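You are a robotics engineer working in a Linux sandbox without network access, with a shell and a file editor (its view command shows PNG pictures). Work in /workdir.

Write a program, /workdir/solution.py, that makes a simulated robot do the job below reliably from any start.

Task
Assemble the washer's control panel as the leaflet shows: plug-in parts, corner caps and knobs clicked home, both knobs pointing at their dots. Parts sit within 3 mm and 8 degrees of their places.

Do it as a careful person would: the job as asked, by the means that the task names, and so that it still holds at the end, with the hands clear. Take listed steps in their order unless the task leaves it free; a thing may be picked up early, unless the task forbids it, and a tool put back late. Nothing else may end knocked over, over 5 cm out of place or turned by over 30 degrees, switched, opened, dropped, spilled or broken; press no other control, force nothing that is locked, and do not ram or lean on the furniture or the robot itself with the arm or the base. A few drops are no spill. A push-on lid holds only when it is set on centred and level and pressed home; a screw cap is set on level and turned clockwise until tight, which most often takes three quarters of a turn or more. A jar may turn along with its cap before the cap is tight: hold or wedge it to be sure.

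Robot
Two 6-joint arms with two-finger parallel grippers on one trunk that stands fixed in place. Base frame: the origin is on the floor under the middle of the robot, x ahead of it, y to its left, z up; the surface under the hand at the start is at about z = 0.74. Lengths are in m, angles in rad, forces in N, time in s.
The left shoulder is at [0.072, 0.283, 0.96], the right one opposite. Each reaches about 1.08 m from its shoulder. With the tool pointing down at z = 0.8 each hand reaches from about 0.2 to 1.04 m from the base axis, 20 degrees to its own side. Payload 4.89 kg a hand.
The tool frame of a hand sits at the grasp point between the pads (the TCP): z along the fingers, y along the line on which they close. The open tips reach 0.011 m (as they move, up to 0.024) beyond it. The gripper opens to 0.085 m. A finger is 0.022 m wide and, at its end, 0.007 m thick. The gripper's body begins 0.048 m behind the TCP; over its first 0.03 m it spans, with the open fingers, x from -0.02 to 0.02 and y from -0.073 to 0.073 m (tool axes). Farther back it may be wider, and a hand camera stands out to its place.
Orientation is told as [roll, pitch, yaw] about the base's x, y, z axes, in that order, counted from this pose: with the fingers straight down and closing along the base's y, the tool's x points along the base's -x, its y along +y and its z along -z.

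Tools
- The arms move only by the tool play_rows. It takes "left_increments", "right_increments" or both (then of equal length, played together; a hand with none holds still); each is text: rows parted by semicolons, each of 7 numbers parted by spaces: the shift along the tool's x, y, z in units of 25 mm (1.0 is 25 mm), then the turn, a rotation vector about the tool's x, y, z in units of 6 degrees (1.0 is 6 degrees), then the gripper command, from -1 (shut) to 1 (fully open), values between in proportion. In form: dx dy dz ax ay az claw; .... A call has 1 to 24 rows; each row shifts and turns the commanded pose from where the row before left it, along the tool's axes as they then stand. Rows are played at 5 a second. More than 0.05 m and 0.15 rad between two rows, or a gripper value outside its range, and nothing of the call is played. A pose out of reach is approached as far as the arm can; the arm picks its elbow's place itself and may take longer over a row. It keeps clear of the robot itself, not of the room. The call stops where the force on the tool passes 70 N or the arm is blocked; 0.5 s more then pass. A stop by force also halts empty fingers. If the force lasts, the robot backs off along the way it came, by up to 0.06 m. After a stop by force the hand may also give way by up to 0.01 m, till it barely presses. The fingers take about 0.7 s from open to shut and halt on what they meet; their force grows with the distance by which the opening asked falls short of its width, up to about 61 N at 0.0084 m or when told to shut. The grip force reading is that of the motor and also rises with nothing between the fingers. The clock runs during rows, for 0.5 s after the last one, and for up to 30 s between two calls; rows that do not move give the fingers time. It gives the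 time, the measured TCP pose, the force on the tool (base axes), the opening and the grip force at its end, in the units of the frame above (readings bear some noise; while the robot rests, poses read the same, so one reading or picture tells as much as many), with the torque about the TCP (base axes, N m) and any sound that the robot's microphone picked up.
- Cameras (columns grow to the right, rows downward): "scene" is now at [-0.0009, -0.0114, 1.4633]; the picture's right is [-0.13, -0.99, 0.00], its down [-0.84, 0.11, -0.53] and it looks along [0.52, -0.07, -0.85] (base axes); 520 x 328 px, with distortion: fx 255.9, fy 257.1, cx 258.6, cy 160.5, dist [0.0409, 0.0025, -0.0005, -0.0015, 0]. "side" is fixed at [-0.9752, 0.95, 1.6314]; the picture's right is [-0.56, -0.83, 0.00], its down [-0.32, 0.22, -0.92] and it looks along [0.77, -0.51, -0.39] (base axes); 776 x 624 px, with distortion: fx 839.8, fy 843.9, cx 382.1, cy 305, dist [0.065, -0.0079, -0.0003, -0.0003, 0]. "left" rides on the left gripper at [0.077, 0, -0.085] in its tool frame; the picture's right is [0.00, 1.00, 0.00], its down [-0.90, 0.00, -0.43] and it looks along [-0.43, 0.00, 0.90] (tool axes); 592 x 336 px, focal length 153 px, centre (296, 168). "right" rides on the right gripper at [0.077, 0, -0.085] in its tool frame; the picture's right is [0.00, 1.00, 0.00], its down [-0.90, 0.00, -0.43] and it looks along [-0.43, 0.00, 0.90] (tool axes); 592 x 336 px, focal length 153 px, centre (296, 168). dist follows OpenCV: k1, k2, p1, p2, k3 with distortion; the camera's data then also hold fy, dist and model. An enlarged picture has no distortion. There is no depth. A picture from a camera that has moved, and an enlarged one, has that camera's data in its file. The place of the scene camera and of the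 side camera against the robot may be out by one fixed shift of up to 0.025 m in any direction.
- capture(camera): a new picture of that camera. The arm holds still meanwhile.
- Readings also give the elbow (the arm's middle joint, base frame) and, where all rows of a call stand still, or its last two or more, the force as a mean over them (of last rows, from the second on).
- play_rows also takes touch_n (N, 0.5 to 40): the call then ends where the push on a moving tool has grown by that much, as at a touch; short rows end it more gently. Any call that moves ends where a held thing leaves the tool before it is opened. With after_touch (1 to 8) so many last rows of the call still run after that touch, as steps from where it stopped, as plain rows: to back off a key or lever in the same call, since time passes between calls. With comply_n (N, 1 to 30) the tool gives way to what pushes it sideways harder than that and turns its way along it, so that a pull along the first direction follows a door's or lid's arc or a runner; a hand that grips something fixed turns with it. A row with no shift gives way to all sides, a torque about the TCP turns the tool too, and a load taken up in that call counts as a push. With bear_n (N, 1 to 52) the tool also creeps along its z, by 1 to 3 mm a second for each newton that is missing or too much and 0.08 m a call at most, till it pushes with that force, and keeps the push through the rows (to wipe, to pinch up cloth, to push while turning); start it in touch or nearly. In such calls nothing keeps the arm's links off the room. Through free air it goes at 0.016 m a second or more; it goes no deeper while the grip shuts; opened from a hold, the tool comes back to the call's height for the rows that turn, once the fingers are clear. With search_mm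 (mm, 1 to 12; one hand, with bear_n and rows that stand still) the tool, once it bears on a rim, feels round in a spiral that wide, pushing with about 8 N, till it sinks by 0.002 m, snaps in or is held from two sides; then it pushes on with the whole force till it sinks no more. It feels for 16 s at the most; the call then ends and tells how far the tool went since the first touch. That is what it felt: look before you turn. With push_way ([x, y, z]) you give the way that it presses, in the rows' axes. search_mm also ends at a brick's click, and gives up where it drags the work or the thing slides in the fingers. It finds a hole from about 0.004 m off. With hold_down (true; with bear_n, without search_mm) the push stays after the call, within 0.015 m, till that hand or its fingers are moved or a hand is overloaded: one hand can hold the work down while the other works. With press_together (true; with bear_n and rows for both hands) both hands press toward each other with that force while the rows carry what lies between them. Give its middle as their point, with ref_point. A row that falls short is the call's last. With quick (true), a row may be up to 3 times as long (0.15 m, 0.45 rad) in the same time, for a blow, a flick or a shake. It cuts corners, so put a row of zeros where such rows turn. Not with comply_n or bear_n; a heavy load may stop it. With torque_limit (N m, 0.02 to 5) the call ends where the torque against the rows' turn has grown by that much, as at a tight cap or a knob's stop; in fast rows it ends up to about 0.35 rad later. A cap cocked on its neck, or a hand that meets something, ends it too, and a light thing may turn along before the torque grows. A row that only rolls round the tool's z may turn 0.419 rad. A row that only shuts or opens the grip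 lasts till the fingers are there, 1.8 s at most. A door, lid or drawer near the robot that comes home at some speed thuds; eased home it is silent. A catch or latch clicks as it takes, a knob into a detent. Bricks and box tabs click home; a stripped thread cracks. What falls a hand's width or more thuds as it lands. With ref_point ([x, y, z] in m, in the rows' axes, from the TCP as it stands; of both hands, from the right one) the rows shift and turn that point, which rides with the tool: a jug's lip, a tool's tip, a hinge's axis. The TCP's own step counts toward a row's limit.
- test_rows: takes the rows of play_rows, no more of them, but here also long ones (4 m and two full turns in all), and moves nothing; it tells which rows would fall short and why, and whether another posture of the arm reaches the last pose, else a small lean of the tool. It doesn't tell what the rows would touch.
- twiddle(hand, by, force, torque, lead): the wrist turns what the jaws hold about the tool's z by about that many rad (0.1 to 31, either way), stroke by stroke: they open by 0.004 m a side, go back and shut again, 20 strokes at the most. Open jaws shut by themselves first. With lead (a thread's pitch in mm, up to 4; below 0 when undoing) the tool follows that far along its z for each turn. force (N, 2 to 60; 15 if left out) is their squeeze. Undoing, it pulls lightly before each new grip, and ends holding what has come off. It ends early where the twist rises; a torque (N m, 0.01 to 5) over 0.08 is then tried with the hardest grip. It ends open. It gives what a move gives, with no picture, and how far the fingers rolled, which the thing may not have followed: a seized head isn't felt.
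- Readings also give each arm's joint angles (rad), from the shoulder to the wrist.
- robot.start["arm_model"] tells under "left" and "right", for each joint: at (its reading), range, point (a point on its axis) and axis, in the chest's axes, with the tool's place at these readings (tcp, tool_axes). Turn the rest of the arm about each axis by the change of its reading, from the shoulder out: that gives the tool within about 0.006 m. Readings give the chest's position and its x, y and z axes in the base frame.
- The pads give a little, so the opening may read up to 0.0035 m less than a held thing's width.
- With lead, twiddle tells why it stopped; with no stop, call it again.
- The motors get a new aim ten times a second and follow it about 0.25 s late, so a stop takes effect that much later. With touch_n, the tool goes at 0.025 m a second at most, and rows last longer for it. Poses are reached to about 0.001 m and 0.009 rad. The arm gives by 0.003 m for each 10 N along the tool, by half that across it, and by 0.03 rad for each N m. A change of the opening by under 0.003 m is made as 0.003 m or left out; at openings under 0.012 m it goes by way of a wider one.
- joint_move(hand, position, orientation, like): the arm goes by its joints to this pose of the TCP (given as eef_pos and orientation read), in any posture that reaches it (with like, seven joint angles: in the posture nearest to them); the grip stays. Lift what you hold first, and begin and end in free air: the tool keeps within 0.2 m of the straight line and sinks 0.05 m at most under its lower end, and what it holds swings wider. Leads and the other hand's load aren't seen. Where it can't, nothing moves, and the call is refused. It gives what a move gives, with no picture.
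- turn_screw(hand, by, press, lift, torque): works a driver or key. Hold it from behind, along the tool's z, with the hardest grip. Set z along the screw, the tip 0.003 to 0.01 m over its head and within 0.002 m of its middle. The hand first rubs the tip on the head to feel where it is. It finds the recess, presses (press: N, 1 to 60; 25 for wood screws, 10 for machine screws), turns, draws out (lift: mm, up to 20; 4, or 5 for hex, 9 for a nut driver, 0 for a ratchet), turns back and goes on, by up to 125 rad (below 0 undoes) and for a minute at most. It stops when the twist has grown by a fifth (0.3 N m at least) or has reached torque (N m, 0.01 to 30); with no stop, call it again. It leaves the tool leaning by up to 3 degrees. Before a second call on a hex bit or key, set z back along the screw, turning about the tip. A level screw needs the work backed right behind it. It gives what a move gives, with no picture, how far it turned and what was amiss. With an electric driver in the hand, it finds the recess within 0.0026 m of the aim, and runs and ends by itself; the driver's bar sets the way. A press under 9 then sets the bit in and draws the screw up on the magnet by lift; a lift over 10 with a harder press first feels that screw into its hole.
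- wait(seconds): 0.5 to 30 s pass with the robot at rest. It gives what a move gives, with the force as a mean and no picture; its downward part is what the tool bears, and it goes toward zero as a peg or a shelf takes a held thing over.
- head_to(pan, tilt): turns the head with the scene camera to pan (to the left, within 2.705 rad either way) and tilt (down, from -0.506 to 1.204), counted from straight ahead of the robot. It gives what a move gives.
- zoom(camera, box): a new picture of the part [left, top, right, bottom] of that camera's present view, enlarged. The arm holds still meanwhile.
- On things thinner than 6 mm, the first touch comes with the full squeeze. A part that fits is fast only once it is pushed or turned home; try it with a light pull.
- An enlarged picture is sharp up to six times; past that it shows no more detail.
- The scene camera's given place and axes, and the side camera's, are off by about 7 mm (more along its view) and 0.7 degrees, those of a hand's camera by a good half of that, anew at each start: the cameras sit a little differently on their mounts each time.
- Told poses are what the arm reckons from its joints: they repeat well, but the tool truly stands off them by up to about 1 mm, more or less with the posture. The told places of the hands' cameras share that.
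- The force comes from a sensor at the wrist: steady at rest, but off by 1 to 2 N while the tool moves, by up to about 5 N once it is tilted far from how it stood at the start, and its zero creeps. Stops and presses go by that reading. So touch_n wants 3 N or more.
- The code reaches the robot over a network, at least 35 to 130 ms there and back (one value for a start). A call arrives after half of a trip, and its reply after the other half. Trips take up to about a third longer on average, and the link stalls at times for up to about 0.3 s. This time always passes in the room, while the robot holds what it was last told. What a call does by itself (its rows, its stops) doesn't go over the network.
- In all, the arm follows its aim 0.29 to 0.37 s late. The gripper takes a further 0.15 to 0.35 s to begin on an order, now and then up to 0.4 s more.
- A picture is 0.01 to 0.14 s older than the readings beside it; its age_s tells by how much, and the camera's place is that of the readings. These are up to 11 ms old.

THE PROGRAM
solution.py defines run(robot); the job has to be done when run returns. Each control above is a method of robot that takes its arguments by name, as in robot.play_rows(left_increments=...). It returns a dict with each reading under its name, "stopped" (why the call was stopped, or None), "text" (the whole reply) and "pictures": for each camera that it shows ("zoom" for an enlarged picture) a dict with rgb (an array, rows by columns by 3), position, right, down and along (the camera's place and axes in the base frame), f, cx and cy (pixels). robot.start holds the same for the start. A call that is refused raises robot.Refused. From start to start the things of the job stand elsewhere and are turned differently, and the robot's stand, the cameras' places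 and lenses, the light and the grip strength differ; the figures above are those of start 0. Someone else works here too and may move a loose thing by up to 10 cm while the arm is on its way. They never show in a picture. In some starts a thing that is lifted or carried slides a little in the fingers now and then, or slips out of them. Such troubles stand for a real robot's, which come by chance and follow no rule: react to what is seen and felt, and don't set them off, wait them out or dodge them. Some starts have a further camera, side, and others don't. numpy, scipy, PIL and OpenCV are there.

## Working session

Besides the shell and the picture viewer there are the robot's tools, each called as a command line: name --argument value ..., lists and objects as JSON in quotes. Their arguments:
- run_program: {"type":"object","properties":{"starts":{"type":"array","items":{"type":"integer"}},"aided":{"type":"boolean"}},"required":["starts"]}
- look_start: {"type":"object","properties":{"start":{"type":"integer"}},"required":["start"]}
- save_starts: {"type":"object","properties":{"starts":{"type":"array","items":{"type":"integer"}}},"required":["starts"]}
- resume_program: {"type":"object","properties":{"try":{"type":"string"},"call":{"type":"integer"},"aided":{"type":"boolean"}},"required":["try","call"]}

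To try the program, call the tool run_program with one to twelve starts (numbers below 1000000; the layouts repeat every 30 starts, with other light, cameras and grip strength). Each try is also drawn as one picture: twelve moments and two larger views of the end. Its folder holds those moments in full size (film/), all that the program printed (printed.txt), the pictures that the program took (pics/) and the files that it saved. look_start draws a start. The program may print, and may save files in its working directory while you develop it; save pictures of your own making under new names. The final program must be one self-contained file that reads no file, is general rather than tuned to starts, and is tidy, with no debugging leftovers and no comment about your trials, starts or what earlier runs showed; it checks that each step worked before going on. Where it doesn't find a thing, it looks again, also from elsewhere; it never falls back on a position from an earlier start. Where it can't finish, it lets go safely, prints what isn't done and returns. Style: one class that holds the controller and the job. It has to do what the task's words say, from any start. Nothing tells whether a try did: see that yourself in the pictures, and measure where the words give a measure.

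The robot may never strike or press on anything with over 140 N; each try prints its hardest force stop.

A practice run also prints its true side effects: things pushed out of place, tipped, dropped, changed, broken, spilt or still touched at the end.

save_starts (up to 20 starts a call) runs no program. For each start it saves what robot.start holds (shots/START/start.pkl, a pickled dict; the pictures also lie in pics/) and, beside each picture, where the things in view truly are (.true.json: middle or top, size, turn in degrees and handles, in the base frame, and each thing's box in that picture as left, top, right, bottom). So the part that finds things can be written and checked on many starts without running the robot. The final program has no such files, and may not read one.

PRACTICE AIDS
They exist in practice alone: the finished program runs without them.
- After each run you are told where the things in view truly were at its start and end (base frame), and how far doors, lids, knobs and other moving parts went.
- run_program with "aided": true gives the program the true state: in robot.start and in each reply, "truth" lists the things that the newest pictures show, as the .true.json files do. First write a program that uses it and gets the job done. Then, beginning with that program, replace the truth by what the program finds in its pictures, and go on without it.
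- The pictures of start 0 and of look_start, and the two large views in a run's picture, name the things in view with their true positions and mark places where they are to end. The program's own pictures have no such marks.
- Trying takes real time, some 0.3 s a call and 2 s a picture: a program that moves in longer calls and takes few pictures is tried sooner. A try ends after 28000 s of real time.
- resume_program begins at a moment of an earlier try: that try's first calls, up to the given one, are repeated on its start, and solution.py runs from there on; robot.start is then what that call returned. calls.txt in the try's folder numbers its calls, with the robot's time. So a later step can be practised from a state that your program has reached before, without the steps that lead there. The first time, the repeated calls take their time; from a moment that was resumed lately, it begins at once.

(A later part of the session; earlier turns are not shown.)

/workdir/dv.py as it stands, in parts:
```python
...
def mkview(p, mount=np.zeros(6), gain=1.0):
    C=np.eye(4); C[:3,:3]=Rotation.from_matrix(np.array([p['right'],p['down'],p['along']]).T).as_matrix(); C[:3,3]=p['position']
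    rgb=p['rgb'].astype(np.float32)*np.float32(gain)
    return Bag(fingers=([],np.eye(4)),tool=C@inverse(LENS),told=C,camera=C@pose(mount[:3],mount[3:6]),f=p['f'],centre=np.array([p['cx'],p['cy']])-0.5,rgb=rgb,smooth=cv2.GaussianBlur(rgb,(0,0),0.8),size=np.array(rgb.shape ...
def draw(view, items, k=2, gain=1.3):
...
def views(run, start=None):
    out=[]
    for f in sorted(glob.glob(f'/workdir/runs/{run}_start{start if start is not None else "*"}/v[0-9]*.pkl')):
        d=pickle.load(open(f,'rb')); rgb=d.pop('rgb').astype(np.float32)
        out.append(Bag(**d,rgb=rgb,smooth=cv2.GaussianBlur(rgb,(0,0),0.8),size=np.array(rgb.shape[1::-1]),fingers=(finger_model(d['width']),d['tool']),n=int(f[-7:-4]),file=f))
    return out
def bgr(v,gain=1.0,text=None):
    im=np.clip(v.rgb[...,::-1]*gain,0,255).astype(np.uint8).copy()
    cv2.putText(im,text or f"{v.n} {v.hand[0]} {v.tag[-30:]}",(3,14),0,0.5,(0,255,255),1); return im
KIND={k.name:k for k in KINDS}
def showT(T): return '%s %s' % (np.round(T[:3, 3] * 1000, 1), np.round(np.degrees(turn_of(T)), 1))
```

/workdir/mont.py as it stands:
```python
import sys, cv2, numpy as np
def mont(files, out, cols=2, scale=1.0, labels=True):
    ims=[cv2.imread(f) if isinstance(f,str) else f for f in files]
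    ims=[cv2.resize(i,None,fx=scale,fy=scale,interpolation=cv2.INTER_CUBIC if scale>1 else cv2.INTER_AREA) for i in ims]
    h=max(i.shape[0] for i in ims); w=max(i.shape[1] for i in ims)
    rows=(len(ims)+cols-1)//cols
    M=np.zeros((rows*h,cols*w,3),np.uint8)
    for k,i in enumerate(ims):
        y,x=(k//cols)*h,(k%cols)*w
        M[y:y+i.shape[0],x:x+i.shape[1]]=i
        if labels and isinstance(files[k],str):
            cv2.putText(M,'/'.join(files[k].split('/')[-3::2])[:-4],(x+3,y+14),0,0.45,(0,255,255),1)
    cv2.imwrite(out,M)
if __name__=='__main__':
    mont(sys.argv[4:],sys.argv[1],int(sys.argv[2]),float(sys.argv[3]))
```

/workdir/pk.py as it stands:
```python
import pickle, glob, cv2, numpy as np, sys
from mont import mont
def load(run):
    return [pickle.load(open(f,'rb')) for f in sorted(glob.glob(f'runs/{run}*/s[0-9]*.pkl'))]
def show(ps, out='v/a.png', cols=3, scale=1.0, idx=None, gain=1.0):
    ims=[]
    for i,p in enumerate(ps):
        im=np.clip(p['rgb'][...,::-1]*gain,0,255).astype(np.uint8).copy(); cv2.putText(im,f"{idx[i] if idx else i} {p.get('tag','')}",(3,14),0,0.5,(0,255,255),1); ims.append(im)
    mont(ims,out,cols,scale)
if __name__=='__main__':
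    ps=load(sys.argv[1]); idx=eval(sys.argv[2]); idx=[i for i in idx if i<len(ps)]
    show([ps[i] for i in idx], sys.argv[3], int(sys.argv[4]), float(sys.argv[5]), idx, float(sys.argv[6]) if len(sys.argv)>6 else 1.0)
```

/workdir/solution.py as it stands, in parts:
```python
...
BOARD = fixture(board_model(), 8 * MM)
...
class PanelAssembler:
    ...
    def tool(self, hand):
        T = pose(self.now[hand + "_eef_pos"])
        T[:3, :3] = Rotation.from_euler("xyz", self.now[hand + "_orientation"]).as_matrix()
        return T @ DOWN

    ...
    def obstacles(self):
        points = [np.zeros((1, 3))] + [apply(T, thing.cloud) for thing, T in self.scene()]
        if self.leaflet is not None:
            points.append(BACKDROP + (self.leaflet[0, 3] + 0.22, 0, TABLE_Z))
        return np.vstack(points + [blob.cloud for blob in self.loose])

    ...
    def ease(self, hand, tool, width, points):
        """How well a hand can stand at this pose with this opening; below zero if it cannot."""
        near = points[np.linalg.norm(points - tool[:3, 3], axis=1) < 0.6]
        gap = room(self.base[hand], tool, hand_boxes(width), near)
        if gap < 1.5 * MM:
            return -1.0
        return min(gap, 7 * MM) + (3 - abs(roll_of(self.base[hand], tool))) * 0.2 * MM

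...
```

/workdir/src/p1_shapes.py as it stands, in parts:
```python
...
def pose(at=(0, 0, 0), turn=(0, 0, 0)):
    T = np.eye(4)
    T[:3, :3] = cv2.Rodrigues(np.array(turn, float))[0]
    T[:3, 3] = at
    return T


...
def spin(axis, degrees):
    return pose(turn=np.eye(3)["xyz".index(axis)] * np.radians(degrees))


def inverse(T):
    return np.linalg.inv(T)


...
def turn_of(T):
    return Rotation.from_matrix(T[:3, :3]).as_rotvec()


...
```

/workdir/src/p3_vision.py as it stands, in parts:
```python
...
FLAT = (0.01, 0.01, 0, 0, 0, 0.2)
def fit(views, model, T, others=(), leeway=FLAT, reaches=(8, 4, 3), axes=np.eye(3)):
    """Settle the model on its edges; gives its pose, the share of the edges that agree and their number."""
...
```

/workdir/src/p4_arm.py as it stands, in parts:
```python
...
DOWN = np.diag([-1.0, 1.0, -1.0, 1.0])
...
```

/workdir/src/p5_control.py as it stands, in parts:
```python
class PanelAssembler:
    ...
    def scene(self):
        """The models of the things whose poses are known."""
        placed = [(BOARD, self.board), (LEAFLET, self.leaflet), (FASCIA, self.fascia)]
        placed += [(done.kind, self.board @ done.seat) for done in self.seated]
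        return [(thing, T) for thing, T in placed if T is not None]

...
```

```bash
cd /workdir && cat >> dv.py <<'E'
def load_job(run, start, n):
    """A job object (without a robot) as it stood at view n."""
    g = {}
    exec(open('/workdir/solution.py').read(), g)
    g['log'] = lambda *a: print(*a)
    class R: Refused = Exception
    job = g['restore'](R(), f'{run}_start{start}', n)
    return g, job
E
cat > /tmp/a.py <<'E'
exec(open('/workdir/dv.py').read())
V=views('014',16)
ims=[]
for n in (48,49,65,66):
    v=V[n]
    ims.append(bgr(v,1.3))
    print(v.n,v.tag,v.rgb.shape)
V=views('014',11)
for n in (57,60):
    v=V[n]
    items=[(BOARD.model,v.board,[(KIND[v.load[0]].model,v.tool@v.load[1])] if v.load else [])]
    if v.load: items.append((KIND[v.load[0]].model,v.tool@v.load[1],[(BOARD.model,v.board)]))
    ims.append(draw(v,items[n==57:],k=1,gain=1.8))
mont(ims,'/workdir/v/a.png',2,1.3)
g,job=load_job('014',16,69)
part=g['KINDS'][3]; T=g['shift'](0.314,0.449,0.74)
pts=job.obstacles()
for hand in job.base:
    print(hand, job.base[hand], [round(job.ease(hand,gr.tool,gr.width+0.014,pts),4) for gr in g['grasps'](part,T,False)])
    gr=g['grasps'](part,T,False)[0]
    print(g['links'](job.base[hand],gr.tool))
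print([(np.round(b.place[:2],3).tolist()) for b in job.loose])
E
python3 /tmp/a.py; tail -4 runs/014_start16/motion.txt
```

```text
48 run/work/insert (336, 592, 3)
49 run/work/insert (336, 592, 3)
65 run/work/insert (336, 592, 3)
66 run/work/insert (336, 592, 3)
left [0.0599 0.4201 0.96  ] [-1.0, -1.0, -1.0, -1.0, -1.0, -1.0, -1.0, -1.0, -1.0, -1.0, -1.0, -1.0]
None
right [ 0.0599 -0.4199  0.96  ] [-1.0, -1.0, -1.0, -1.0, -1.0, -1.0, -1.0, -1.0, -1.0, -1.0, -1.0, -1.0]
[[[ 0.23125451 -0.04927704  1.07790357]
  [ 0.39366343  0.30199749  1.01550523]]

 [[ 0.39366343  0.30199749  1.01550523]
  [ 0.27203407  0.35823183  1.01550523]]

 [[ 0.27203407  0.35823183  1.01550523]
  [ 0.314       0.449       1.01550523]]

 [[ 0.314       0.449       1.01550523]
  [ 0.314       0.449       0.91550523]]]
[[0.315, 0.448], [0.362, 0.442], [0.38, 0.38], [0.416, 0.343], [0.537, 0.305], [0.605, 0.008], [0.605, -0.074], [0.368, -0.202], [0.413, -0.204], [0.45, -0.152], [0.552, -0.17], [0.549, -0.313], [0.164, -0.148], [0.284, -0.114], [0.249, 0.26], [0.377, 0.24], [0.385, 0.158], [0.388, 0.125], [0.417, 0.012], [0.399, 0.045], [0.353, 0.244], [0.733, 0.417], [0.076, 0.455], [0.123, 0.399], [0.148, 0.54], [0.195, 0.381], [0.172, 0.428]]
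259 439.5 right 0.24637 0.11486 1.04119 0.0 0.0 0.9757 0.2473 0.1153 1.0425 0.001 0.0 0.97 0.5 -0.3 -0.2 0.0853 0
260 440.6 right 0.23649 0.18144 1.03869 0.0 0.0 1.0472 0.2393 0.169 1.0397 0.002 -0.002 1.031 0.4 -0.5 0.1 0.0853 0
261 441.5 right 0.23649 0.18144 1.03869 0.0 0.0 1.0472 0.2393 0.1697 1.0398 0.003 -0.003 1.031 0.3 -0.5 0.1 0.0853 0
262 442.4 right 0.23649 0.18144 1.03869 0.0 0.0 1.0472 0.2394 0.1696 1.0399 0.003 -0.003 1.031 0.7 -0.5 0.3 0.0853 0
```

View /workdir/v/a.png

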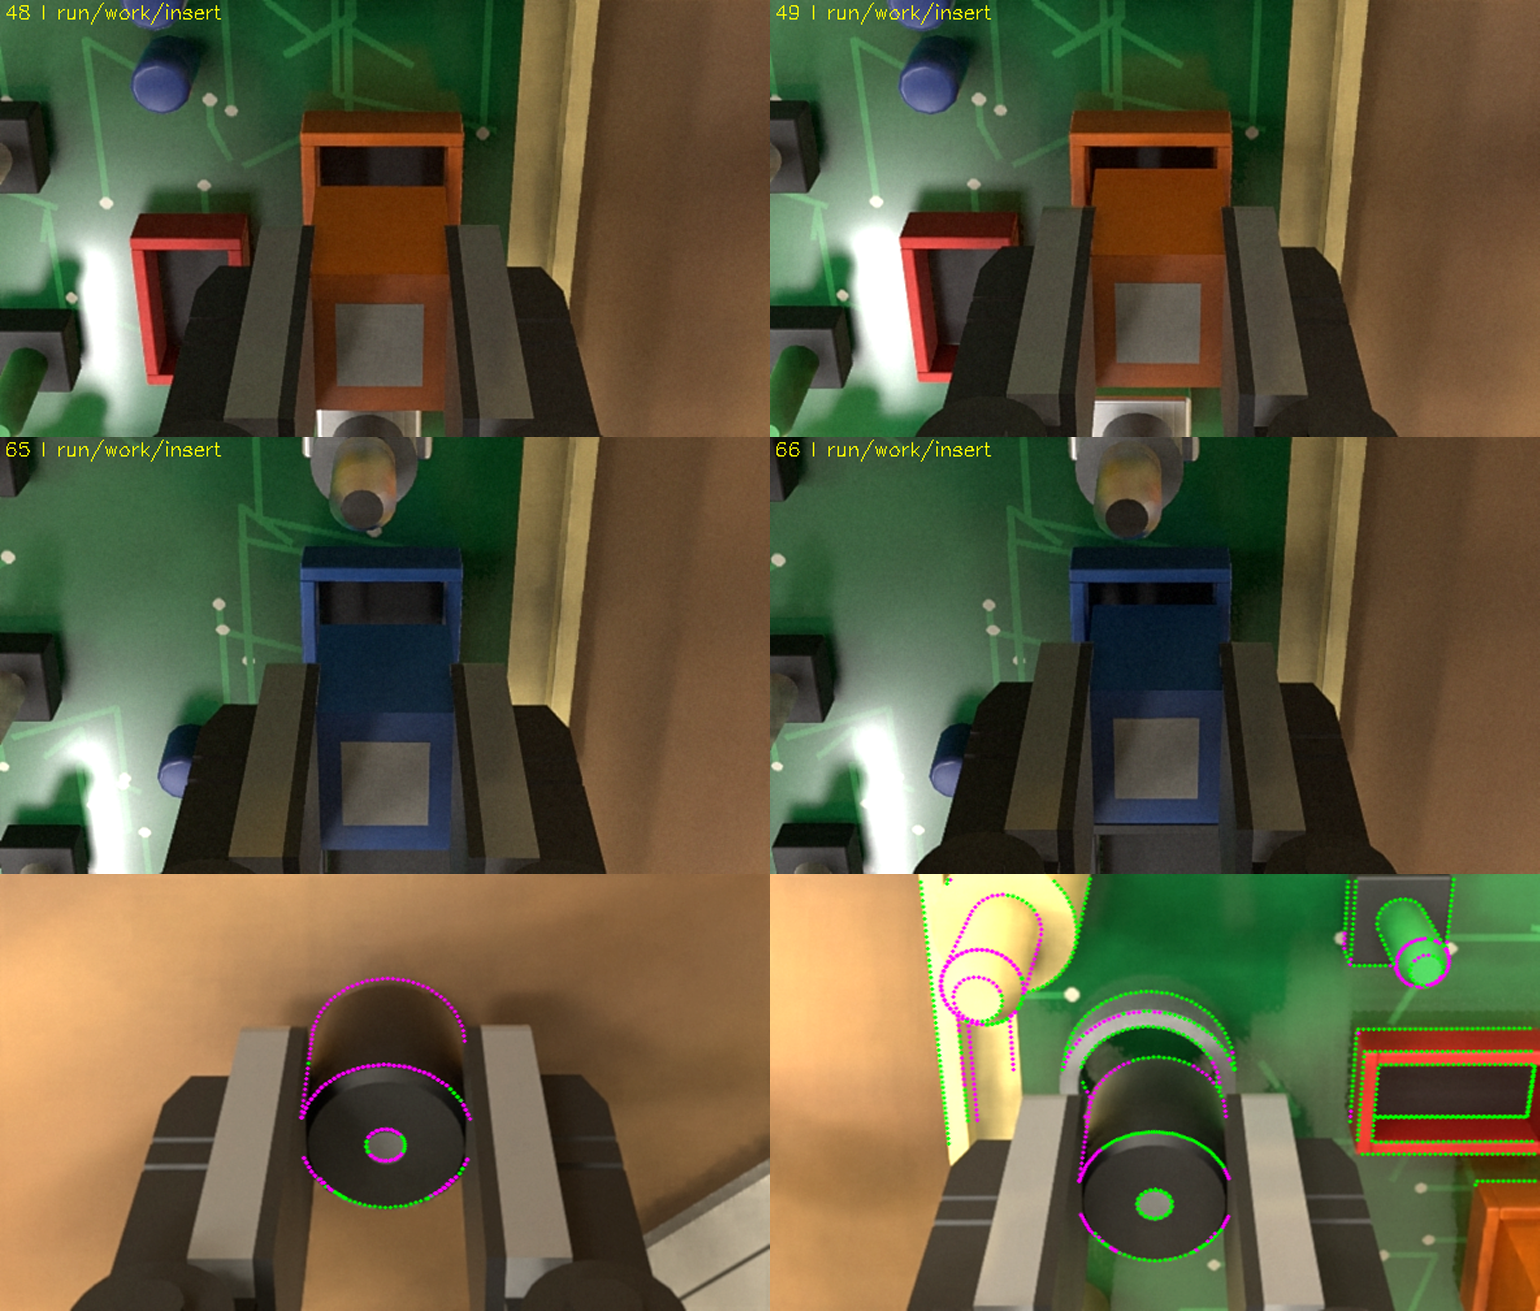

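```bash
cd /workdir && grep -e ' load ' -e ' board ' runs/014_start16/log.txt | cut -c1-200; cat > /tmp/a.py <<'E'
exec(open('/workdir/dv.py').read())
V=views('014',16)
ims=[]
for n in (49,66):
    v=V[n]; part=KIND[v.load[0]]; T=v.tool@v.load[1]
    fb=fit([v],BOARD.model,v.board,[(part.model,T)],FLAT,(8,4,3))
    fp=fit([v],part.model,T,[(BOARD.model,fb.pose)],(0.003,0.001,0,0.005,0.02,0.03),(12,6,3),v.tool[:3,:3])
    seat=v.state['load'].seat
    print(n,'board',fb.share,showT(inverse(v.board)@fb.pose),'part',fp.share,showT(inverse(fb.pose@seat)@fp.pose), 'tool x in seat', (inverse(fb.pose@seat)@v.tool)[:3,0].round(2))
    im=draw(v,[(BOARD.model,fb.pose,[(part.model,fp.pose)]),(part.model,fp.pose,[(BOARD.model,fb.pose)])],k=4,gain=1.5)
    ims.append(im[250:1344,750:1650])
mont(ims,'/workdir/v/a.png',2,0.85)
E
python3 /tmp/a.py
```

```text
  25.8 c15 right board [505.9  69.5 740. ] [ -0.  -0. -90.] mount [-0.5  2.9  1.3] [ 0.2  0.2 -0.8]
  62.2 c29 left board [505.9  67.6 740. ] [ -0.   -0.  -90.9] mount [ 0.9 -0.9 -6.6] [-0.3 -0.4  0.1]
 138.1 c72 load 25 0.67 263 [1.4 0.1 0. ] [0.1 0.7 0.3] free 0.80 slide 0.0 bias -1.1
 141.0 c74 load 26 0.64 262 [0.1 0.  0. ] [-0.1  0.1 -0. ] free 0.82 slide -0.2 bias -1.1
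 141.0 c75 board 27 0.77 1422 [-0.1 -0.   0. ] [0. 0. 0.]
 142.5 c77 load 28 0.64 231 [-0.  0.  0.] [-0.   0.  -0.1] free 0.81 slide -0.1 bias -1.1
 142.5 c77 board 28 0.67 613 [-0.2 -0.2  0. ] [ 0.  0. -0.]
 153.6 c85 board 29 0.66 827 [0.6 0.4 0. ] [ 0.   0.  -0.1]
 229.9 c131 load 45 0.61 244 [0.1 0.1 0. ] [0.1 0.2 0.4] free 0.75 slide 0.0 bias -1.2
 234.6 c133 load 46 0.66 244 [ 0.1 -0.   0. ] [0.1 0.8 0.1] free 0.78 slide 0.1 bias -1.2
 234.6 c134 board 47 0.73 1422 [ 0.4 -0.1  0. ] [0. 0. 0.]
 236.1 c136 load 48 0.73 215 [-0.  0.  0.] [-0.1  0.1  0. ] free 0.80 slide 0.2 bias -1.2
 236.1 c136 board 48 0.74 568 [0.2 0.1 0. ] [ 0.  0. -0.]
 258.9 c148 board 50 0.68 1021 [2.8 0.2 0. ] [0.  0.  0.1]
 321.0 c186 load 62 0.59 247 [ 0.2 -0.   0. ] [0.4 0.5 0.4] free 0.76 slide 0.0 bias -1.5
 325.5 c188 load 63 0.58 248 [0.  0.1 0. ] [-0.1  0.1  0. ] free 0.65 slide -0.1 bias -1.5
 325.5 c189 board 64 0.76 878 [ 0.  -0.1  0. ] [ 0.  0. -0.]
 327.0 c191 load 65 0.64 215 [-0.   0.1  0. ] [-0.2  0.  -0. ] free 0.81 slide 0.1 bias -1.5
 327.0 c191 board 65 0.61 484 [-0.2 -0.1  0. ] [ 0.  0. -0.]
 347.8 c201 board 67 0.68 714 [ 2.8 -0.2  0. ] [ 0.  0. -0.]
49 board 0.7511123 [-0.2 -0.1  0. ] [0. 0. 0.] part 0.6168321 [2.2 0.9 6.1] [-0.4 -0.  -0.2] tool x in seat [-1.   -0.   -0.02]
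66 board 0.6166677 [-0.2  0.1  0. ] [ 0.   0.  -0.1] part 0.6322212 [2.2 0.8 6. ] [-0.1 -0.1  0. ] tool x in seat [-1.   -0.01 -0.01]
```

View /workdir/v/a.png

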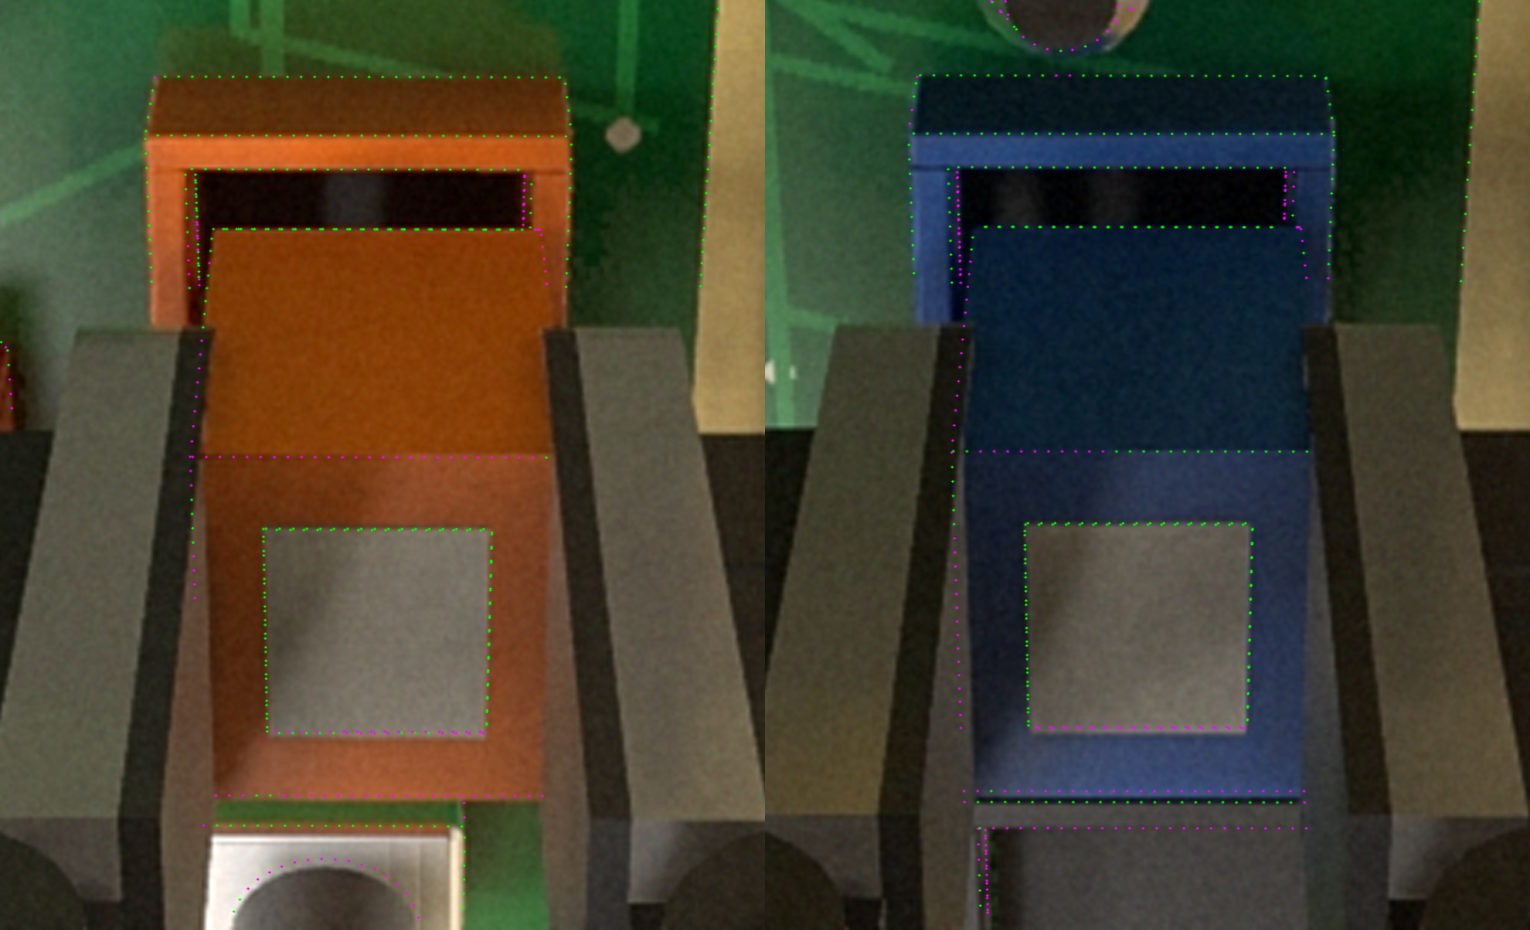

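```bash
cd /workdir && cat > /tmp/a.py <<'E'
exec(open('/workdir/dv.py').read())
V=views('014',16)
def tool(now,hand):
    T = pose(now[hand + "_eef_pos"])
    T[:3, :3] = Rotation.from_euler("xyz", now[hand + "_orientation"]).as_matrix()
    return T @ DOWN
for n in (25,26,27,28,45,46,47,48,49,62,63,64,65,66):
    v=V[n]; part=KIND[v.load[0]]; T=v.tool@v.load[1]
    fp=fit([v],part.model,T,[(BOARD.model,v.board)],(0.003,0.001,0,0.005,0.02,0.03),(12,6,3),v.tool[:3,:3])
    print(n,'pic tool vs reading',showT(inverse(tool(v.state['now'],v.hand))@v.tool),'held',showT(inverse(v.tool)@fp.pose@spin('x',180)),round(fp.share,2))
E
python3 /tmp/a.py; awk '$1>=134 && $1<=144 {printf "%s %s %s aim %.1f %.1f %.1f  at %.1f %.1f %.1f  rot %.2f %.2f %.2f at %.2f %.2f %.2f F %s %s %s w %s s %s\n",$1,$2,$3,$4*1000,$5*1000,$6*1000,($10)*1000,($11)*1000,($12)*1000,$7*57.3,$8*57.3,$9*57.3,($13)*57.3,($14)*57.3,($15)*57.3,$16,$17,$18,$19,$20}' runs/014_start16/motion.txt
```

```text
25 pic tool vs reading [-1.3 -1.1  0.5] [ 0.  -0.  -0.1] held [ 1.6  0.1 34.2] [0.2 0.7 0.3] 0.67
26 pic tool vs reading [-0.8 -1.7  0.4] [-0.  -0.1 -0. ] held [ 1.7  0.1 34.2] [0.1 0.7 0.3] 0.64
27 pic tool vs reading [-0.8 -1.6  0.4] [-0.  -0.1 -0. ] held [ 1.7  0.1 34.2] [0.1 0.7 0.4] 0.81
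28 pic tool vs reading [-0.7 -1.7  0.5] [-0.  -0.1 -0. ] held [ 1.7  0.1 34.2] [0.  0.8 0.2] 0.64
45 pic tool vs reading [-0.4 -1.6  0.2] [ 0.  -0.1 -0. ] held [-0.   0.1 34.2] [  -0.2    0.  -179.9] 0.61
46 pic tool vs reading [-1.8  0.4  0.2] [-0.  -0.  -0.1] held [ 0.1  0.1 34.2] [  -1.5    0.2 -179.8] 0.66
47 pic tool vs reading [-1.7  0.4  0.2] [-0.  -0.  -0.1] held [ 0.2  0.  34.2] [  -1.9    0.4 -179.4] 0.8
48 pic tool vs reading [-2.   0.5  0.6] [-0.  -0.1 -0. ] held [ 0.1  0.1 34.2] [-1.600e+00  1.000e-01 -1.797e+02] 0.73
49 pic tool vs reading [-1.8  0.5  0.5] [-0.  -0.  -0.1] held [ 0.2 -0.1 34.2] [  -1.7    0.7 -179.6] 0.62
62 pic tool vs reading [-0.  -1.5  0.5] [ 0.  -0.1 -0.1] held [-0.1 -0.1 34.5] [  -0.9    0.8 -179.6] 0.59
63 pic tool vs reading [-2.1  0.4  0.3] [-0.  -0.1 -0.1] held [-0.1  0.  34.5] [  -1.     0.7 -179.6] 0.58
64 pic tool vs reading [-2.1  0.4  0.3] [-0.  -0.1 -0.1] held [-0.3  0.  34.5] [  -0.7    0.7 -179.4] 0.84
65 pic tool vs reading [-1.9  0.6  0.4] [-0.  0. -0.] held [-0.1  0.1 34.5] [  -1.     0.4 -179.6] 0.64
66 pic tool vs reading [-1.8  0.8  0.3] [-0.  0. -0.] held [-0.1 -0.  34.5] [  -1.     0.7 -179.6] 0.63
135 236.1 left aim 528.7 5.0 798.0  at 528.1 4.8 797.9  rot 0.15 -0.93 -90.77 at 0.00 -0.97 -90.82 F 0.3 0.0 -0.3 w 0.0168 s 0
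137 237.4 left aim 529.7 5.0 798.0  at 529.0 5.1 797.6  rot 0.15 -0.93 -90.77 at 0.00 -1.09 -90.82 F -0.1 0.2 0.1 w 0.0168 s 0
138 239.1 left aim 529.7 5.0 779.5  at 529.3 4.7 793.1  rot 0.15 -0.93 -90.77 at 0.00 -1.09 -90.82 F 0.5 -0.1 0.6 w 0.0168 s 1
139 240.5 left aim 529.7 5.0 774.3  at 529.2 4.7 793.1  rot 0.15 -0.93 -90.77 at 0.00 -1.09 -90.82 F 0.4 -0.1 1.2 w 0.0168 s 1
140 242.2 left aim 529.7 5.0 769.5  at 529.3 4.7 793.1  rot 0.15 -0.93 -90.77 at 0.00 -1.09 -90.82 F 0.1 -0.3 0.6 w 0.0168 s 1
142 249.9 left aim 529.7 5.0 793.1  at 528.3 3.9 791.6  rot 0.15 -0.93 -90.77 at 0.69 -0.57 -90.88 F 1.8 1.2 0.8 w 0.0168 s 1
143 252.4 left aim 528.3 3.9 763.5  at 528.6 3.9 789.2  rot 0.69 -0.57 -90.88 at 0.57 -0.57 -90.88 F 1.4 0.1 -1.2 w 0.0168 s 1
144 254.2 left aim 528.3 3.9 757.5  at 528.2 3.6 786.5  rot 0.69 -0.57 -90.88 at 0.52 -0.57 -90.94 F 0.7 -0.3 -4.8 w 0.0168 s 1
```

```bash
cd /workdir && cat > /tmp/a.py <<'E'
exec(open('/workdir/dv.py').read())
def tool(now,hand):
    T = pose(now[hand + "_eef_pos"])
    T[:3, :3] = Rotation.from_euler("xyz", now[hand + "_orientation"]).as_matrix()
    return T @ DOWN
for run,st in (('014',16),('014',11)):
    V=views(run,st)
    for v in V[:24]+V[24::5]:
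        T=tool(v.state['now'],v.hand)
        print(st,v.n,v.hand,np.round(T[:3,3],2),'yaw %4.0f'%np.degrees(v.state['now'][v.hand+'_orientation'][2]),'diff',np.round((v.tool-T)[:3,3]*1000,1),np.round(np.degrees(turn_of(v.tool@inverse(T))),2), v.state['now']['chest position'], np.round(np.array(v.state['now']['chest axes']).ravel()[[1,2,5]],4))
E
python3 /tmp/a.py
```

```text
16 0 right [0.5  0.   1.09] yaw    0 diff [ 0.1 -1.  -0. ] [ 0.03 -0.03 -0.  ] [-0.0001, 0.0001, 0.96] [0. 0. 0.]
16 1 right [0.63 0.07 1.11] yaw    0 diff [ 0.  -1.1 -0.3] [ 0.04 -0.04  0.  ] [0.0, 0.0001, 0.96] [0. 0. 0.]
16 2 right [0.48 0.05 0.91] yaw -130 diff [ 0.2 -1.2 -0.1] [0.   0.01 0.09] [-0.0001, 0.0001, 0.96] [0. 0. 0.]
16 3 right [0.51 0.04 0.91] yaw  -75 diff [ 0.2 -1.  -0.2] [0.   0.01 0.03] [-0.0001, 0.0001, 0.96] [0. 0. 0.]
16 4 right [0.48 0.07 0.91] yaw   -0 diff [ 0.6 -0.6 -0.2] [-0.01 -0.1   0.01] [-0.0001, 0.0001, 0.96] [0. 0. 0.]
16 5 right [0.51 0.1  0.91] yaw   75 diff [ 0.2 -0.8 -0.1] [ 0.04 -0.04  0.06] [-0.0001, 0.0001, 0.96] [0. 0. 0.]
16 6 right [0.48 0.09 0.91] yaw  150 diff [ 0.1 -0.8 -0.3] [0.01 0.01 0.04] [-0.0001, 0.0001, 0.96] [0. 0. 0.]
16 7 left [0.48 0.05 0.91] yaw -150 diff [ 0.5 -1.8 -0.7] [0.03 0.02 0.11] [-0.0001, 0.0001, 0.96] [0. 0. 0.]
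16 8 left [0.51 0.04 0.91] yaw  -75 diff [ 0.6 -1.9 -0.3] [-0.01 -0.08  0.03] [-0.0001, 0.0001, 0.96] [0. 0. 0.]
16 9 left [0.48 0.07 0.91] yaw    0 diff [ 0.7 -1.6 -0.3] [-0.   -0.12  0.03] [-0.0001, 0.0001, 0.96] [0. 0. 0.]
16 10 left [0.51 0.1  0.91] yaw   75 diff [ 1.  -1.6 -0.4] [ 0.08 -0.08  0.02] [-0.0001, 0.0001, 0.96] [0. 0. 0.]
16 11 left [0.47 0.08 0.91] yaw  170 diff [ 0.5 -1.9 -0.7] [ 0.06 -0.01  0.02] [-0.0001, 0.0001, 0.96] [0. 0. 0.]
16 12 left [0.3  0.45 1.07] yaw  -60 diff [ 0.8 -1.7 -0.5] [-0.   -0.06  0.05] [-0.0001, 0.0001, 0.96] [0. 0. 0.]
16 13 left [0.58 0.44 1.06] yaw    0 diff [ 0.7 -1.7 -0.5] [-0.   -0.01 -0.04] [-0.0001, 0.0001, 0.96] [0. 0. 0.]
16 14 left [0.58 0.07 1.07] yaw    0 diff [ 1.  -1.9 -0.6] [ 0.   -0.13  0.01] [-0.0001, 0.0001, 0.96] [0. 0. 0.]
16 15 left [0.3  0.07 1.07] yaw    0 diff [ 0.7 -1.5 -0.4] [-0.04 -0.02  0.01] [-0.0001, 0.0001, 0.96] [0. 0. 0.]
16 16 left [ 0.23 -0.17  1.01] yaw  -60 diff [ 0.8 -1.9 -0.5] [-0.06  0.    0.06] [-0.0001, 0.0001, 0.96] [0. 0. 0.]
16 17 right [ 0.57 -0.3   1.06] yaw   -0 diff [ 0.8 -1.3 -0.4] [ 0.01 -0.07  0.06] [-0.0001, 0.0001, 0.96] [0.0001 0.     0.    ]
16 18 left [0.6  0.44 0.88] yaw    0 diff [ 0.7 -1.7 -0.4] [ 0.03 -0.05  0.07] [-0.0001, 0.0001, 0.96] [0. 0. 0.]
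16 19 left [0.6  0.44 0.88] yaw    0 diff [ 0.7 -1.7 -0.4] [ 0.03 -0.04  0.07] [-0.0001, 0.0001, 0.96] [0. 0. 0.]
16 20 left [0.56 0.41 0.83] yaw   58 diff [ 0.4 -1.5 -0.2] [0.06 0.   0.08] [-0.0001, 0.0001, 0.96] [0. 0. 0.]
16 21 left [0.56 0.43 0.8 ] yaw   58 diff [ 0.8 -1.1 -0.3] [ 0.11 -0.04  0.04] [-0.0001, 0.0, 0.96] [0.     0.     0.0001]
16 22 left [0.6  0.44 0.88] yaw    0 diff [ 0.7 -1.6 -0.5] [-0.02 -0.06  0.02] [-0.0001, 0.0001, 0.96] [0. 0. 0.]
16 23 left [0.6  0.44 0.88] yaw    0 diff [ 0.7 -1.6 -0.5] [-0.02 -0.06  0.02] [-0.0001, 0.0001, 0.96] [0. 0. 0.]
16 24 left [0.57 0.44 0.81] yaw  -31 diff [ 0.7 -1.7 -0.6] [-0.02 -0.05  0.07] [-0.0001, 0.0001, 0.96] [0.     0.     0.0001]
16 29 left [0.5  0.19 0.83] yaw   -1 diff [ 0.8 -1.4 -0.3] [-0.01 -0.05  0.02] [-0.0001, 0.0001, 0.96] [0. 0. 0.]
16 34 left [0.62 0.16 0.88] yaw    0 diff [ 0.7 -1.7 -0.5] [-0.03 -0.1   0.08] [-0.0001, 0.0001, 0.96] [0. 0. 0.]
16 39 left [0.64 0.07 0.88] yaw   -0 diff [ 0.4 -1.4 -0.1] [-0.02 -0.12  0.06] [-0.0001, 0.0001, 0.96] [0. 0. 0.]
16 44 left [0.47 0.26 0.81] yaw   16 diff [ 0.6 -1.6 -0.5] [ 0.02 -0.12  0.06] [-0.0001, 0.0001, 0.96] [0. 0. 0.]
16 49 left [0.53 0.   0.79] yaw  -91 diff [ 0.5 -1.8 -0.5] [-0.01 -0.    0.05] [-0.0001, 0.0001, 0.96] [0. 0. 0.]
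16 54 left [0.6  0.12 0.8 ] yaw   16 diff [ 0.7 -1.7 -0.5] [-0.02 -0.05  0.03] [-0.0001, 0.0001, 0.96] [0.     0.0001 0.    ]
16 59 left [0.51 0.26 0.88] yaw    0 diff [ 0.5 -1.3 -0.4] [-0.01 -0.13 -0.  ] [-0.0001, 0.0001, 0.96] [0. 0. 0.]
16 64 left [0.53 0.13 0.85] yaw  -90 diff [ 0.4 -2.1 -0.3] [-0.06  0.    0.11] [-0.0001, 0.0001, 0.96] [0. 0. 0.]
16 69 left [0.35 0.45 0.88] yaw    0 diff [ 0.7 -1.6 -0.5] [ 0.01 -0.07 -0.03] [-0.0001, 0.0001, 0.96] [0. 0. 0.]
16 74 left [0.35 0.45 0.88] yaw    0 diff [ 0.9 -1.4 -0.4] [-0.02 -0.11  0.12] [-0.0001, 0.0001, 0.96] [0. 0. 0.]
16 79 left [0.34 0.45 1.06] yaw    0 diff [ 0.6 -1.7 -0.6] [-0.01 -0.1   0.13] [-0.0001, 0.0001, 0.96] [0. 0. 0.]
16 84 left [0.28 0.27 0.88] yaw    0 diff [ 0.7 -1.5 -0.5] [ 0.09 -0.11  0.04] [-0.0001, 0.0001, 0.96] [0. 0. 0.]
16 89 left [0.64 0.01 0.88] yaw   -0 diff [ 0.4 -1.4 -0.1] [ 0.06 -0.14 -0.05] [-0.0001, 0.0001, 0.96] [-0.0001  0.      0.    ]
11 0 left [0.5 0.  1.1] yaw    0 diff [ 0.8  1.1 -0.8] [-0.08 -0.04  0.08] [-0.0001, -0.0001, 0.9598] [0. 0. 0.]
11 1 left [ 0.7  -0.1   1.08] yaw    0 diff [ 0.8  0.9 -0.3] [-0.07 -0.05  0.08] [-0.0, -0.0001, 0.9598] [0. 0. 0.]
11 2 right [ 0.64 -0.11  0.91] yaw -150 diff [ 0.4  0.3 -0.4] [-0.13  0.01  0.09] [-0.0001, -0.0001, 0.9598] [0.0001 0.     0.    ]
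11 3 right [ 0.68 -0.13  0.91] yaw  -75 diff [ 0.3  0.2 -0.1] [-0.04  0.01  0.03] [-0.0001, -0.0001, 0.9598] [0. 0. 0.]
11 4 right [ 0.64 -0.1   0.91] yaw   -0 diff [ 0.8  0.8 -0.1] [-0.03 -0.06  0.09] [-0.0001, -0.0001, 0.9598] [0. 0. 0.]
11 5 right [ 0.68 -0.07  0.91] yaw   75 diff [ 0.4  0.8 -0.5] [-0.02  0.   -0.  ] [-0.0001, -0.0001, 0.9598] [0. 0. 0.]
11 6 right [ 0.64 -0.08  0.91] yaw  150 diff [ 0.2  0.6 -0.5] [-0.11  0.07  0.05] [-0.0001, -0.0001, 0.9598] [0. 0. 0.]
11 7 left [ 0.64 -0.12  0.91] yaw -150 diff [ 0.1  1.1 -0.6] [-0.05  0.08  0.09] [-0.0001, -0.0001, 0.9598] [0. 0. 0.]
11 8 left [ 0.68 -0.13  0.91] yaw  -75 diff [ 0.5  0.8 -0.3] [-0.11  0.01  0.08] [-0.0001, -0.0001, 0.9598] [0. 0. 0.]
11 9 left [ 0.64 -0.1   0.91] yaw    0 diff [ 0.9  1.  -0.3] [-0.05 -0.06  0.05] [-0.0001, -0.0001, 0.9598] [0. 0. 0.]
11 10 left [ 0.68 -0.07  0.91] yaw   75 diff [ 0.4  1.2 -0.3] [-0.06 -0.03  0.02] [-0.0001, -0.0001, 0.9598] [0. 0. 0.]
11 11 left [ 0.64 -0.09  0.91] yaw  170 diff [ 0.4  1.2 -0.7] [-0.03 -0.02  0.02] [-0.0001, -0.0001, 0.9598] [0. 0. 0.]
11 12 left [0.46 0.27 1.07] yaw    0 diff [ 0.6  1.4 -0.5] [-0.03  0.06  0.09] [-0.0001, -0.0001, 0.9598] [0. 0. 0.]
11 13 left [0.74 0.27 1.07] yaw    0 diff [ 0.7  1.  -0.6] [-0.04  0.06  0.06] [-0.0, -0.0001, 0.9598] [0. 0. 0.]
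11 14 right [ 0.74 -0.1   1.07] yaw   -0 diff [ 0.4  0.5 -0.3] [-0.05 -0.01  0.1 ] [-0.0001, -0.0001, 0.9598] [0.0001 0.     0.    ]
11 15 right [ 0.46 -0.1   1.07] yaw   -0 diff [ 0.9  0.5 -0.5] [-0.1  -0.04  0.11] [-0.0001, -0.0001, 0.9598] [0. 0. 0.]
11 16 right [ 0.46 -0.47  1.07] yaw    0 diff [ 0.5  0.5 -0.5] [-0.   -0.06  0.05] [-0.0001, -0.0001, 0.9598] [0. 0. 0.]
11 17 right [ 0.74 -0.47  1.07] yaw    0 diff [ 0.5  0.4 -0.1] [-0.04 -0.06  0.03] [-0.0001, -0.0001, 0.9598] [0.0001 0.     0.    ]
11 18 left [0.61 0.33 0.88] yaw   -0 diff [ 0.6  1.1 -0.6] [-0.05  0.04  0.06] [-0.0001, -0.0001, 0.9598] [-0.0001  0.      0.    ]
11 19 left [0.61 0.33 0.88] yaw   -0 diff [ 0.6  1.3 -0.6] [-0.05  0.03  0.07] [-0.0001, -0.0001, 0.9598] [-0.0001  0.      0.    ]
11 20 left [0.55 0.31 0.83] yaw   30 diff [ 0.7  1.3 -0.8] [-0.02 -0.02  0.06] [-0.0001, -0.0001, 0.9598] [0. 0. 0.]
11 21 left [0.56 0.32 0.8 ] yaw   30 diff [ 1.1  1.4 -0.6] [-0.06  0.03  0.06] [-0.0002, -0.0001, 0.9598] [0.     0.0001 0.    ]
11 22 left [0.61 0.33 0.88] yaw    0 diff [ 0.8  1.1 -0.4] [-0.07 -0.    0.08] [-0.0001, -0.0001, 0.9598] [0. 0. 0.]
11 23 left [0.61 0.33 0.88] yaw    0 diff [ 0.8  1.1 -0.4] [-0.07 -0.01  0.09] [-0.0001, -0.0001, 0.9598] [0. 0. 0.]
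11 24 left [0.58 0.33 0.81] yaw   30 diff [ 0.7  1.3 -0.2] [-0.08 -0.06  0.05] [-0.0001, -0.0001, 0.9598] [0. 0. 0.]
11 29 left [0.66 0.02 0.83] yaw    0 diff [ 0.5  1.4 -0.5] [ 0.01 -0.02  0.07] [-0.0001, -0.0001, 0.9598] [0. 0. 0.]
11 34 left [0.82 0.24 0.88] yaw    0 diff [ 0.7  0.9 -0.3] [-0.05  0.01  0.07] [-0.0001, -0.0001, 0.9598] [0. 0. 0.]
11 39 left [ 0.69 -0.16  0.85] yaw  -90 diff [ 0.6  0.7 -0.4] [-0.1  -0.02  0.09] [-0.0001, -0.0001, 0.9598] [-0.0001  0.      0.    ]
11 44 left [0.7  0.19 0.83] yaw   51 diff [ 0.6  1.  -0.3] [-0.07  0.01  0.05] [-0.0001, -0.0001, 0.9598] [0. 0. 0.]
11 49 left [0.72 0.21 0.77] yaw  -39 diff [ 0.9  1.1 -0.6] [-0.09  0.01  0.03] [-0.0001, -0.0001, 0.9598] [0. 0. 0.]
11 54 left [0.83 0.   0.88] yaw   -0 diff [ 0.9  1.2 -0.8] [-0.02 -0.07  0.06] [-0.0001, -0.0001, 0.9598] [0. 0. 0.]
11 59 left [ 0.67 -0.22  0.85] yaw   -0 diff [ 1.2  1.3 -0.4] [-0.08 -0.02  0.12] [-0.0001, -0.0001, 0.9598] [0. 0. 0.]
```

```bash
cd /workdir && cat > /tmp/a.py <<'E'
exec(open('/workdir/dv.py').read())
import json
def tool(now,hand):
    T = pose(now[hand + "_eef_pos"])
    T[:3, :3] = Rotation.from_euler("xyz", now[hand + "_orientation"]).as_matrix()
    return T @ DOWN
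D={}
for st in range(30):
    s=pickle.load(open(f'/workdir/shots/{st}/start.pkl','rb'))
    for hand in ('right','left'):
        v=mkview(s['pictures'][hand]); T=tool(s,hand)
        D[st,hand]=(v.tool-T)[:3,3]*1000
A=np.array(list(D.values())); print('mean',A.mean(0),'sd',A.std(0),'max',np.abs(A).max(0))
for st in (0,11,16,21,23,24):
    tr=json.load(open(glob.glob(f'/workdir/shots/{st}/pics/*scene.true.json')[0]))
    b=[t for t in (tr if isinstance(tr,list) else tr['things']) if 'board' in t['name']][0]
    print(st,'true',b['middle'] if 'middle' in b else b, 'diff r',D[st,'right'].round(1),'l',D[st,'left'].round(1))
    f=glob.glob(f'/workdir/runs/008_start{st}/*.txt')
    for g in f:
        for l in open(g):
            if 'mount' in l: print('    ',l.strip()[:150])
E
python3 /tmp/a.py
```

```text
mean [ 0.46729163  0.28248214 -0.35929564] sd [0.76751011 0.83105294 0.18775177] max [1.86289739 1.93838859 0.78417766]
0 true {'name': 'control board', 'centre': [0.504, -0.045, 0.768], 'size': [0.3, 0.104, 0.057], 'yaw': -91.0, 'tilt': 0, 'foot_top_z': [0.74, 0.797], 'box': [206, 124, 298, 165]} diff r [-0.5  0.2 -0.2] l [-1.   0.8 -0.5]
     right board [503.  -44.2 740. ] [ -0.   -0.  -90.5] mount [-1.5 -1.  -0.2] [-0.5 -0.  -0.3] 24.6
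     left board [502.3 -44.  740. ] [ -0.   -0.  -90.6] mount [-2.4 -1.5  7.1] [ 0.2  0.  -0.1] 71.0
11 true {'name': 'control board', 'centre': [0.67, -0.1, 0.768], 'size': [0.3, 0.104, 0.057], 'yaw': -90.0, 'tilt': 0, 'foot_top_z': [0.74, 0.797], 'box': [241, 135, 307, 158]} diff r [ 0.6  0.6 -0.4] l [ 0.7  1.1 -0.1]
     right board [ 670.4 -100.2  740. ] [  0.    0.  -89.9] mount [ 2.1 -3.2  2.9] [-0.3 -0.   0.1] 27.1
     left board [669.7 -98.8 740. ] [  0.    0.  -89.6] mount [2.  1.7 0.4] [-0.1 -0.2 -0. ] 76.1
16 true {'name': 'control board', 'centre': [0.505, 0.07, 0.768], 'size': [0.3, 0.104, 0.057], 'yaw': -91.0, 'tilt': 0, 'foot_top_z': [0.74, 0.797], 'box': [206, 123, 285, 156]} diff r [ 0.3 -0.8 -0.1] l [ 0.9 -1.8 -0.5]
     right board [505.9  69.4 740. ] [ -0.   -0.  -90.7] mount [-0.4  2.9  1.3] [ 0.2  0.  -0.3] 25.3
     left board [505.8  67.5 740. ] [ -0.   -0.  -90.7] mount [ 0.5 -1.  -6.7] [-0.3 -0.3 -0.1] 74.8
21 true {'name': 'control board', 'centre': [0.52, -0.05, 0.768], 'size': [0.3, 0.104, 0.057], 'yaw': -90.0, 'tilt': 0, 'foot_top_z': [0.74, 0.797], 'box': [206, 129, 289, 166]} diff r [ 0.4  1.1 -0.2] l [-0.1  1.8 -0.6]
     right board [519.9 -49.4 740. ] [  0.   0. -90.] mount [ 2.  -3.4  2.7] [-0.5  0.1 -0.2] 25.3
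     left board [520.1 -48.7 740. ] [  0.    0.  -89.9] mount [ 2.7 -2.5  1.1] [ 0.2  0.1 -0.1] 72.3
23 true {'name': 'control board', 'centre': [0.821, -0.059, 0.768], 'size': [0.3, 0.104, 0.057], 'yaw': -89.0, 'tilt': 0, 'foot_top_z': [0.74, 0.797], 'box': [229, 182, 295, 204]} diff r [ 0.7  0.8 -0.2] l [ 0.9  1.4 -0.6]
     right board [821.1 -58.  740. ] [  0.    0.  -89.2] mount [-0.2 -1.8 -6.8] [-0.2  0.1  0.4] 40.3
     left board [821.3 -57.4 740. ] [  0.    0.  -89.2] mount [-0.5  1.  -0.9] [ 0.1 -0.   0.2] 86.9
24 true {'name': 'control board', 'centre': [0.562, 0.018, 0.768], 'size': [0.3, 0.104, 0.057], 'yaw': 91.0, 'tilt': 0, 'foot_top_z': [0.74, 0.797], 'box': [224, 117, 318, 157]} diff r [ 0.6  0.1 -0.7] l [ 1.1  0.8 -0.7]
     right board [561.7  17.7 740. ] [ 0.   0.  90.3] mount [ 0.3 -2.2 -6.5] [-0.2 -0.2  0.2] 25.9
     left board [562.2  17.8 740. ] [ 0.   0.  90.2] mount [-0.8 -1.1  0.8] [ 0.  -0.3  0.1] 75.1
```

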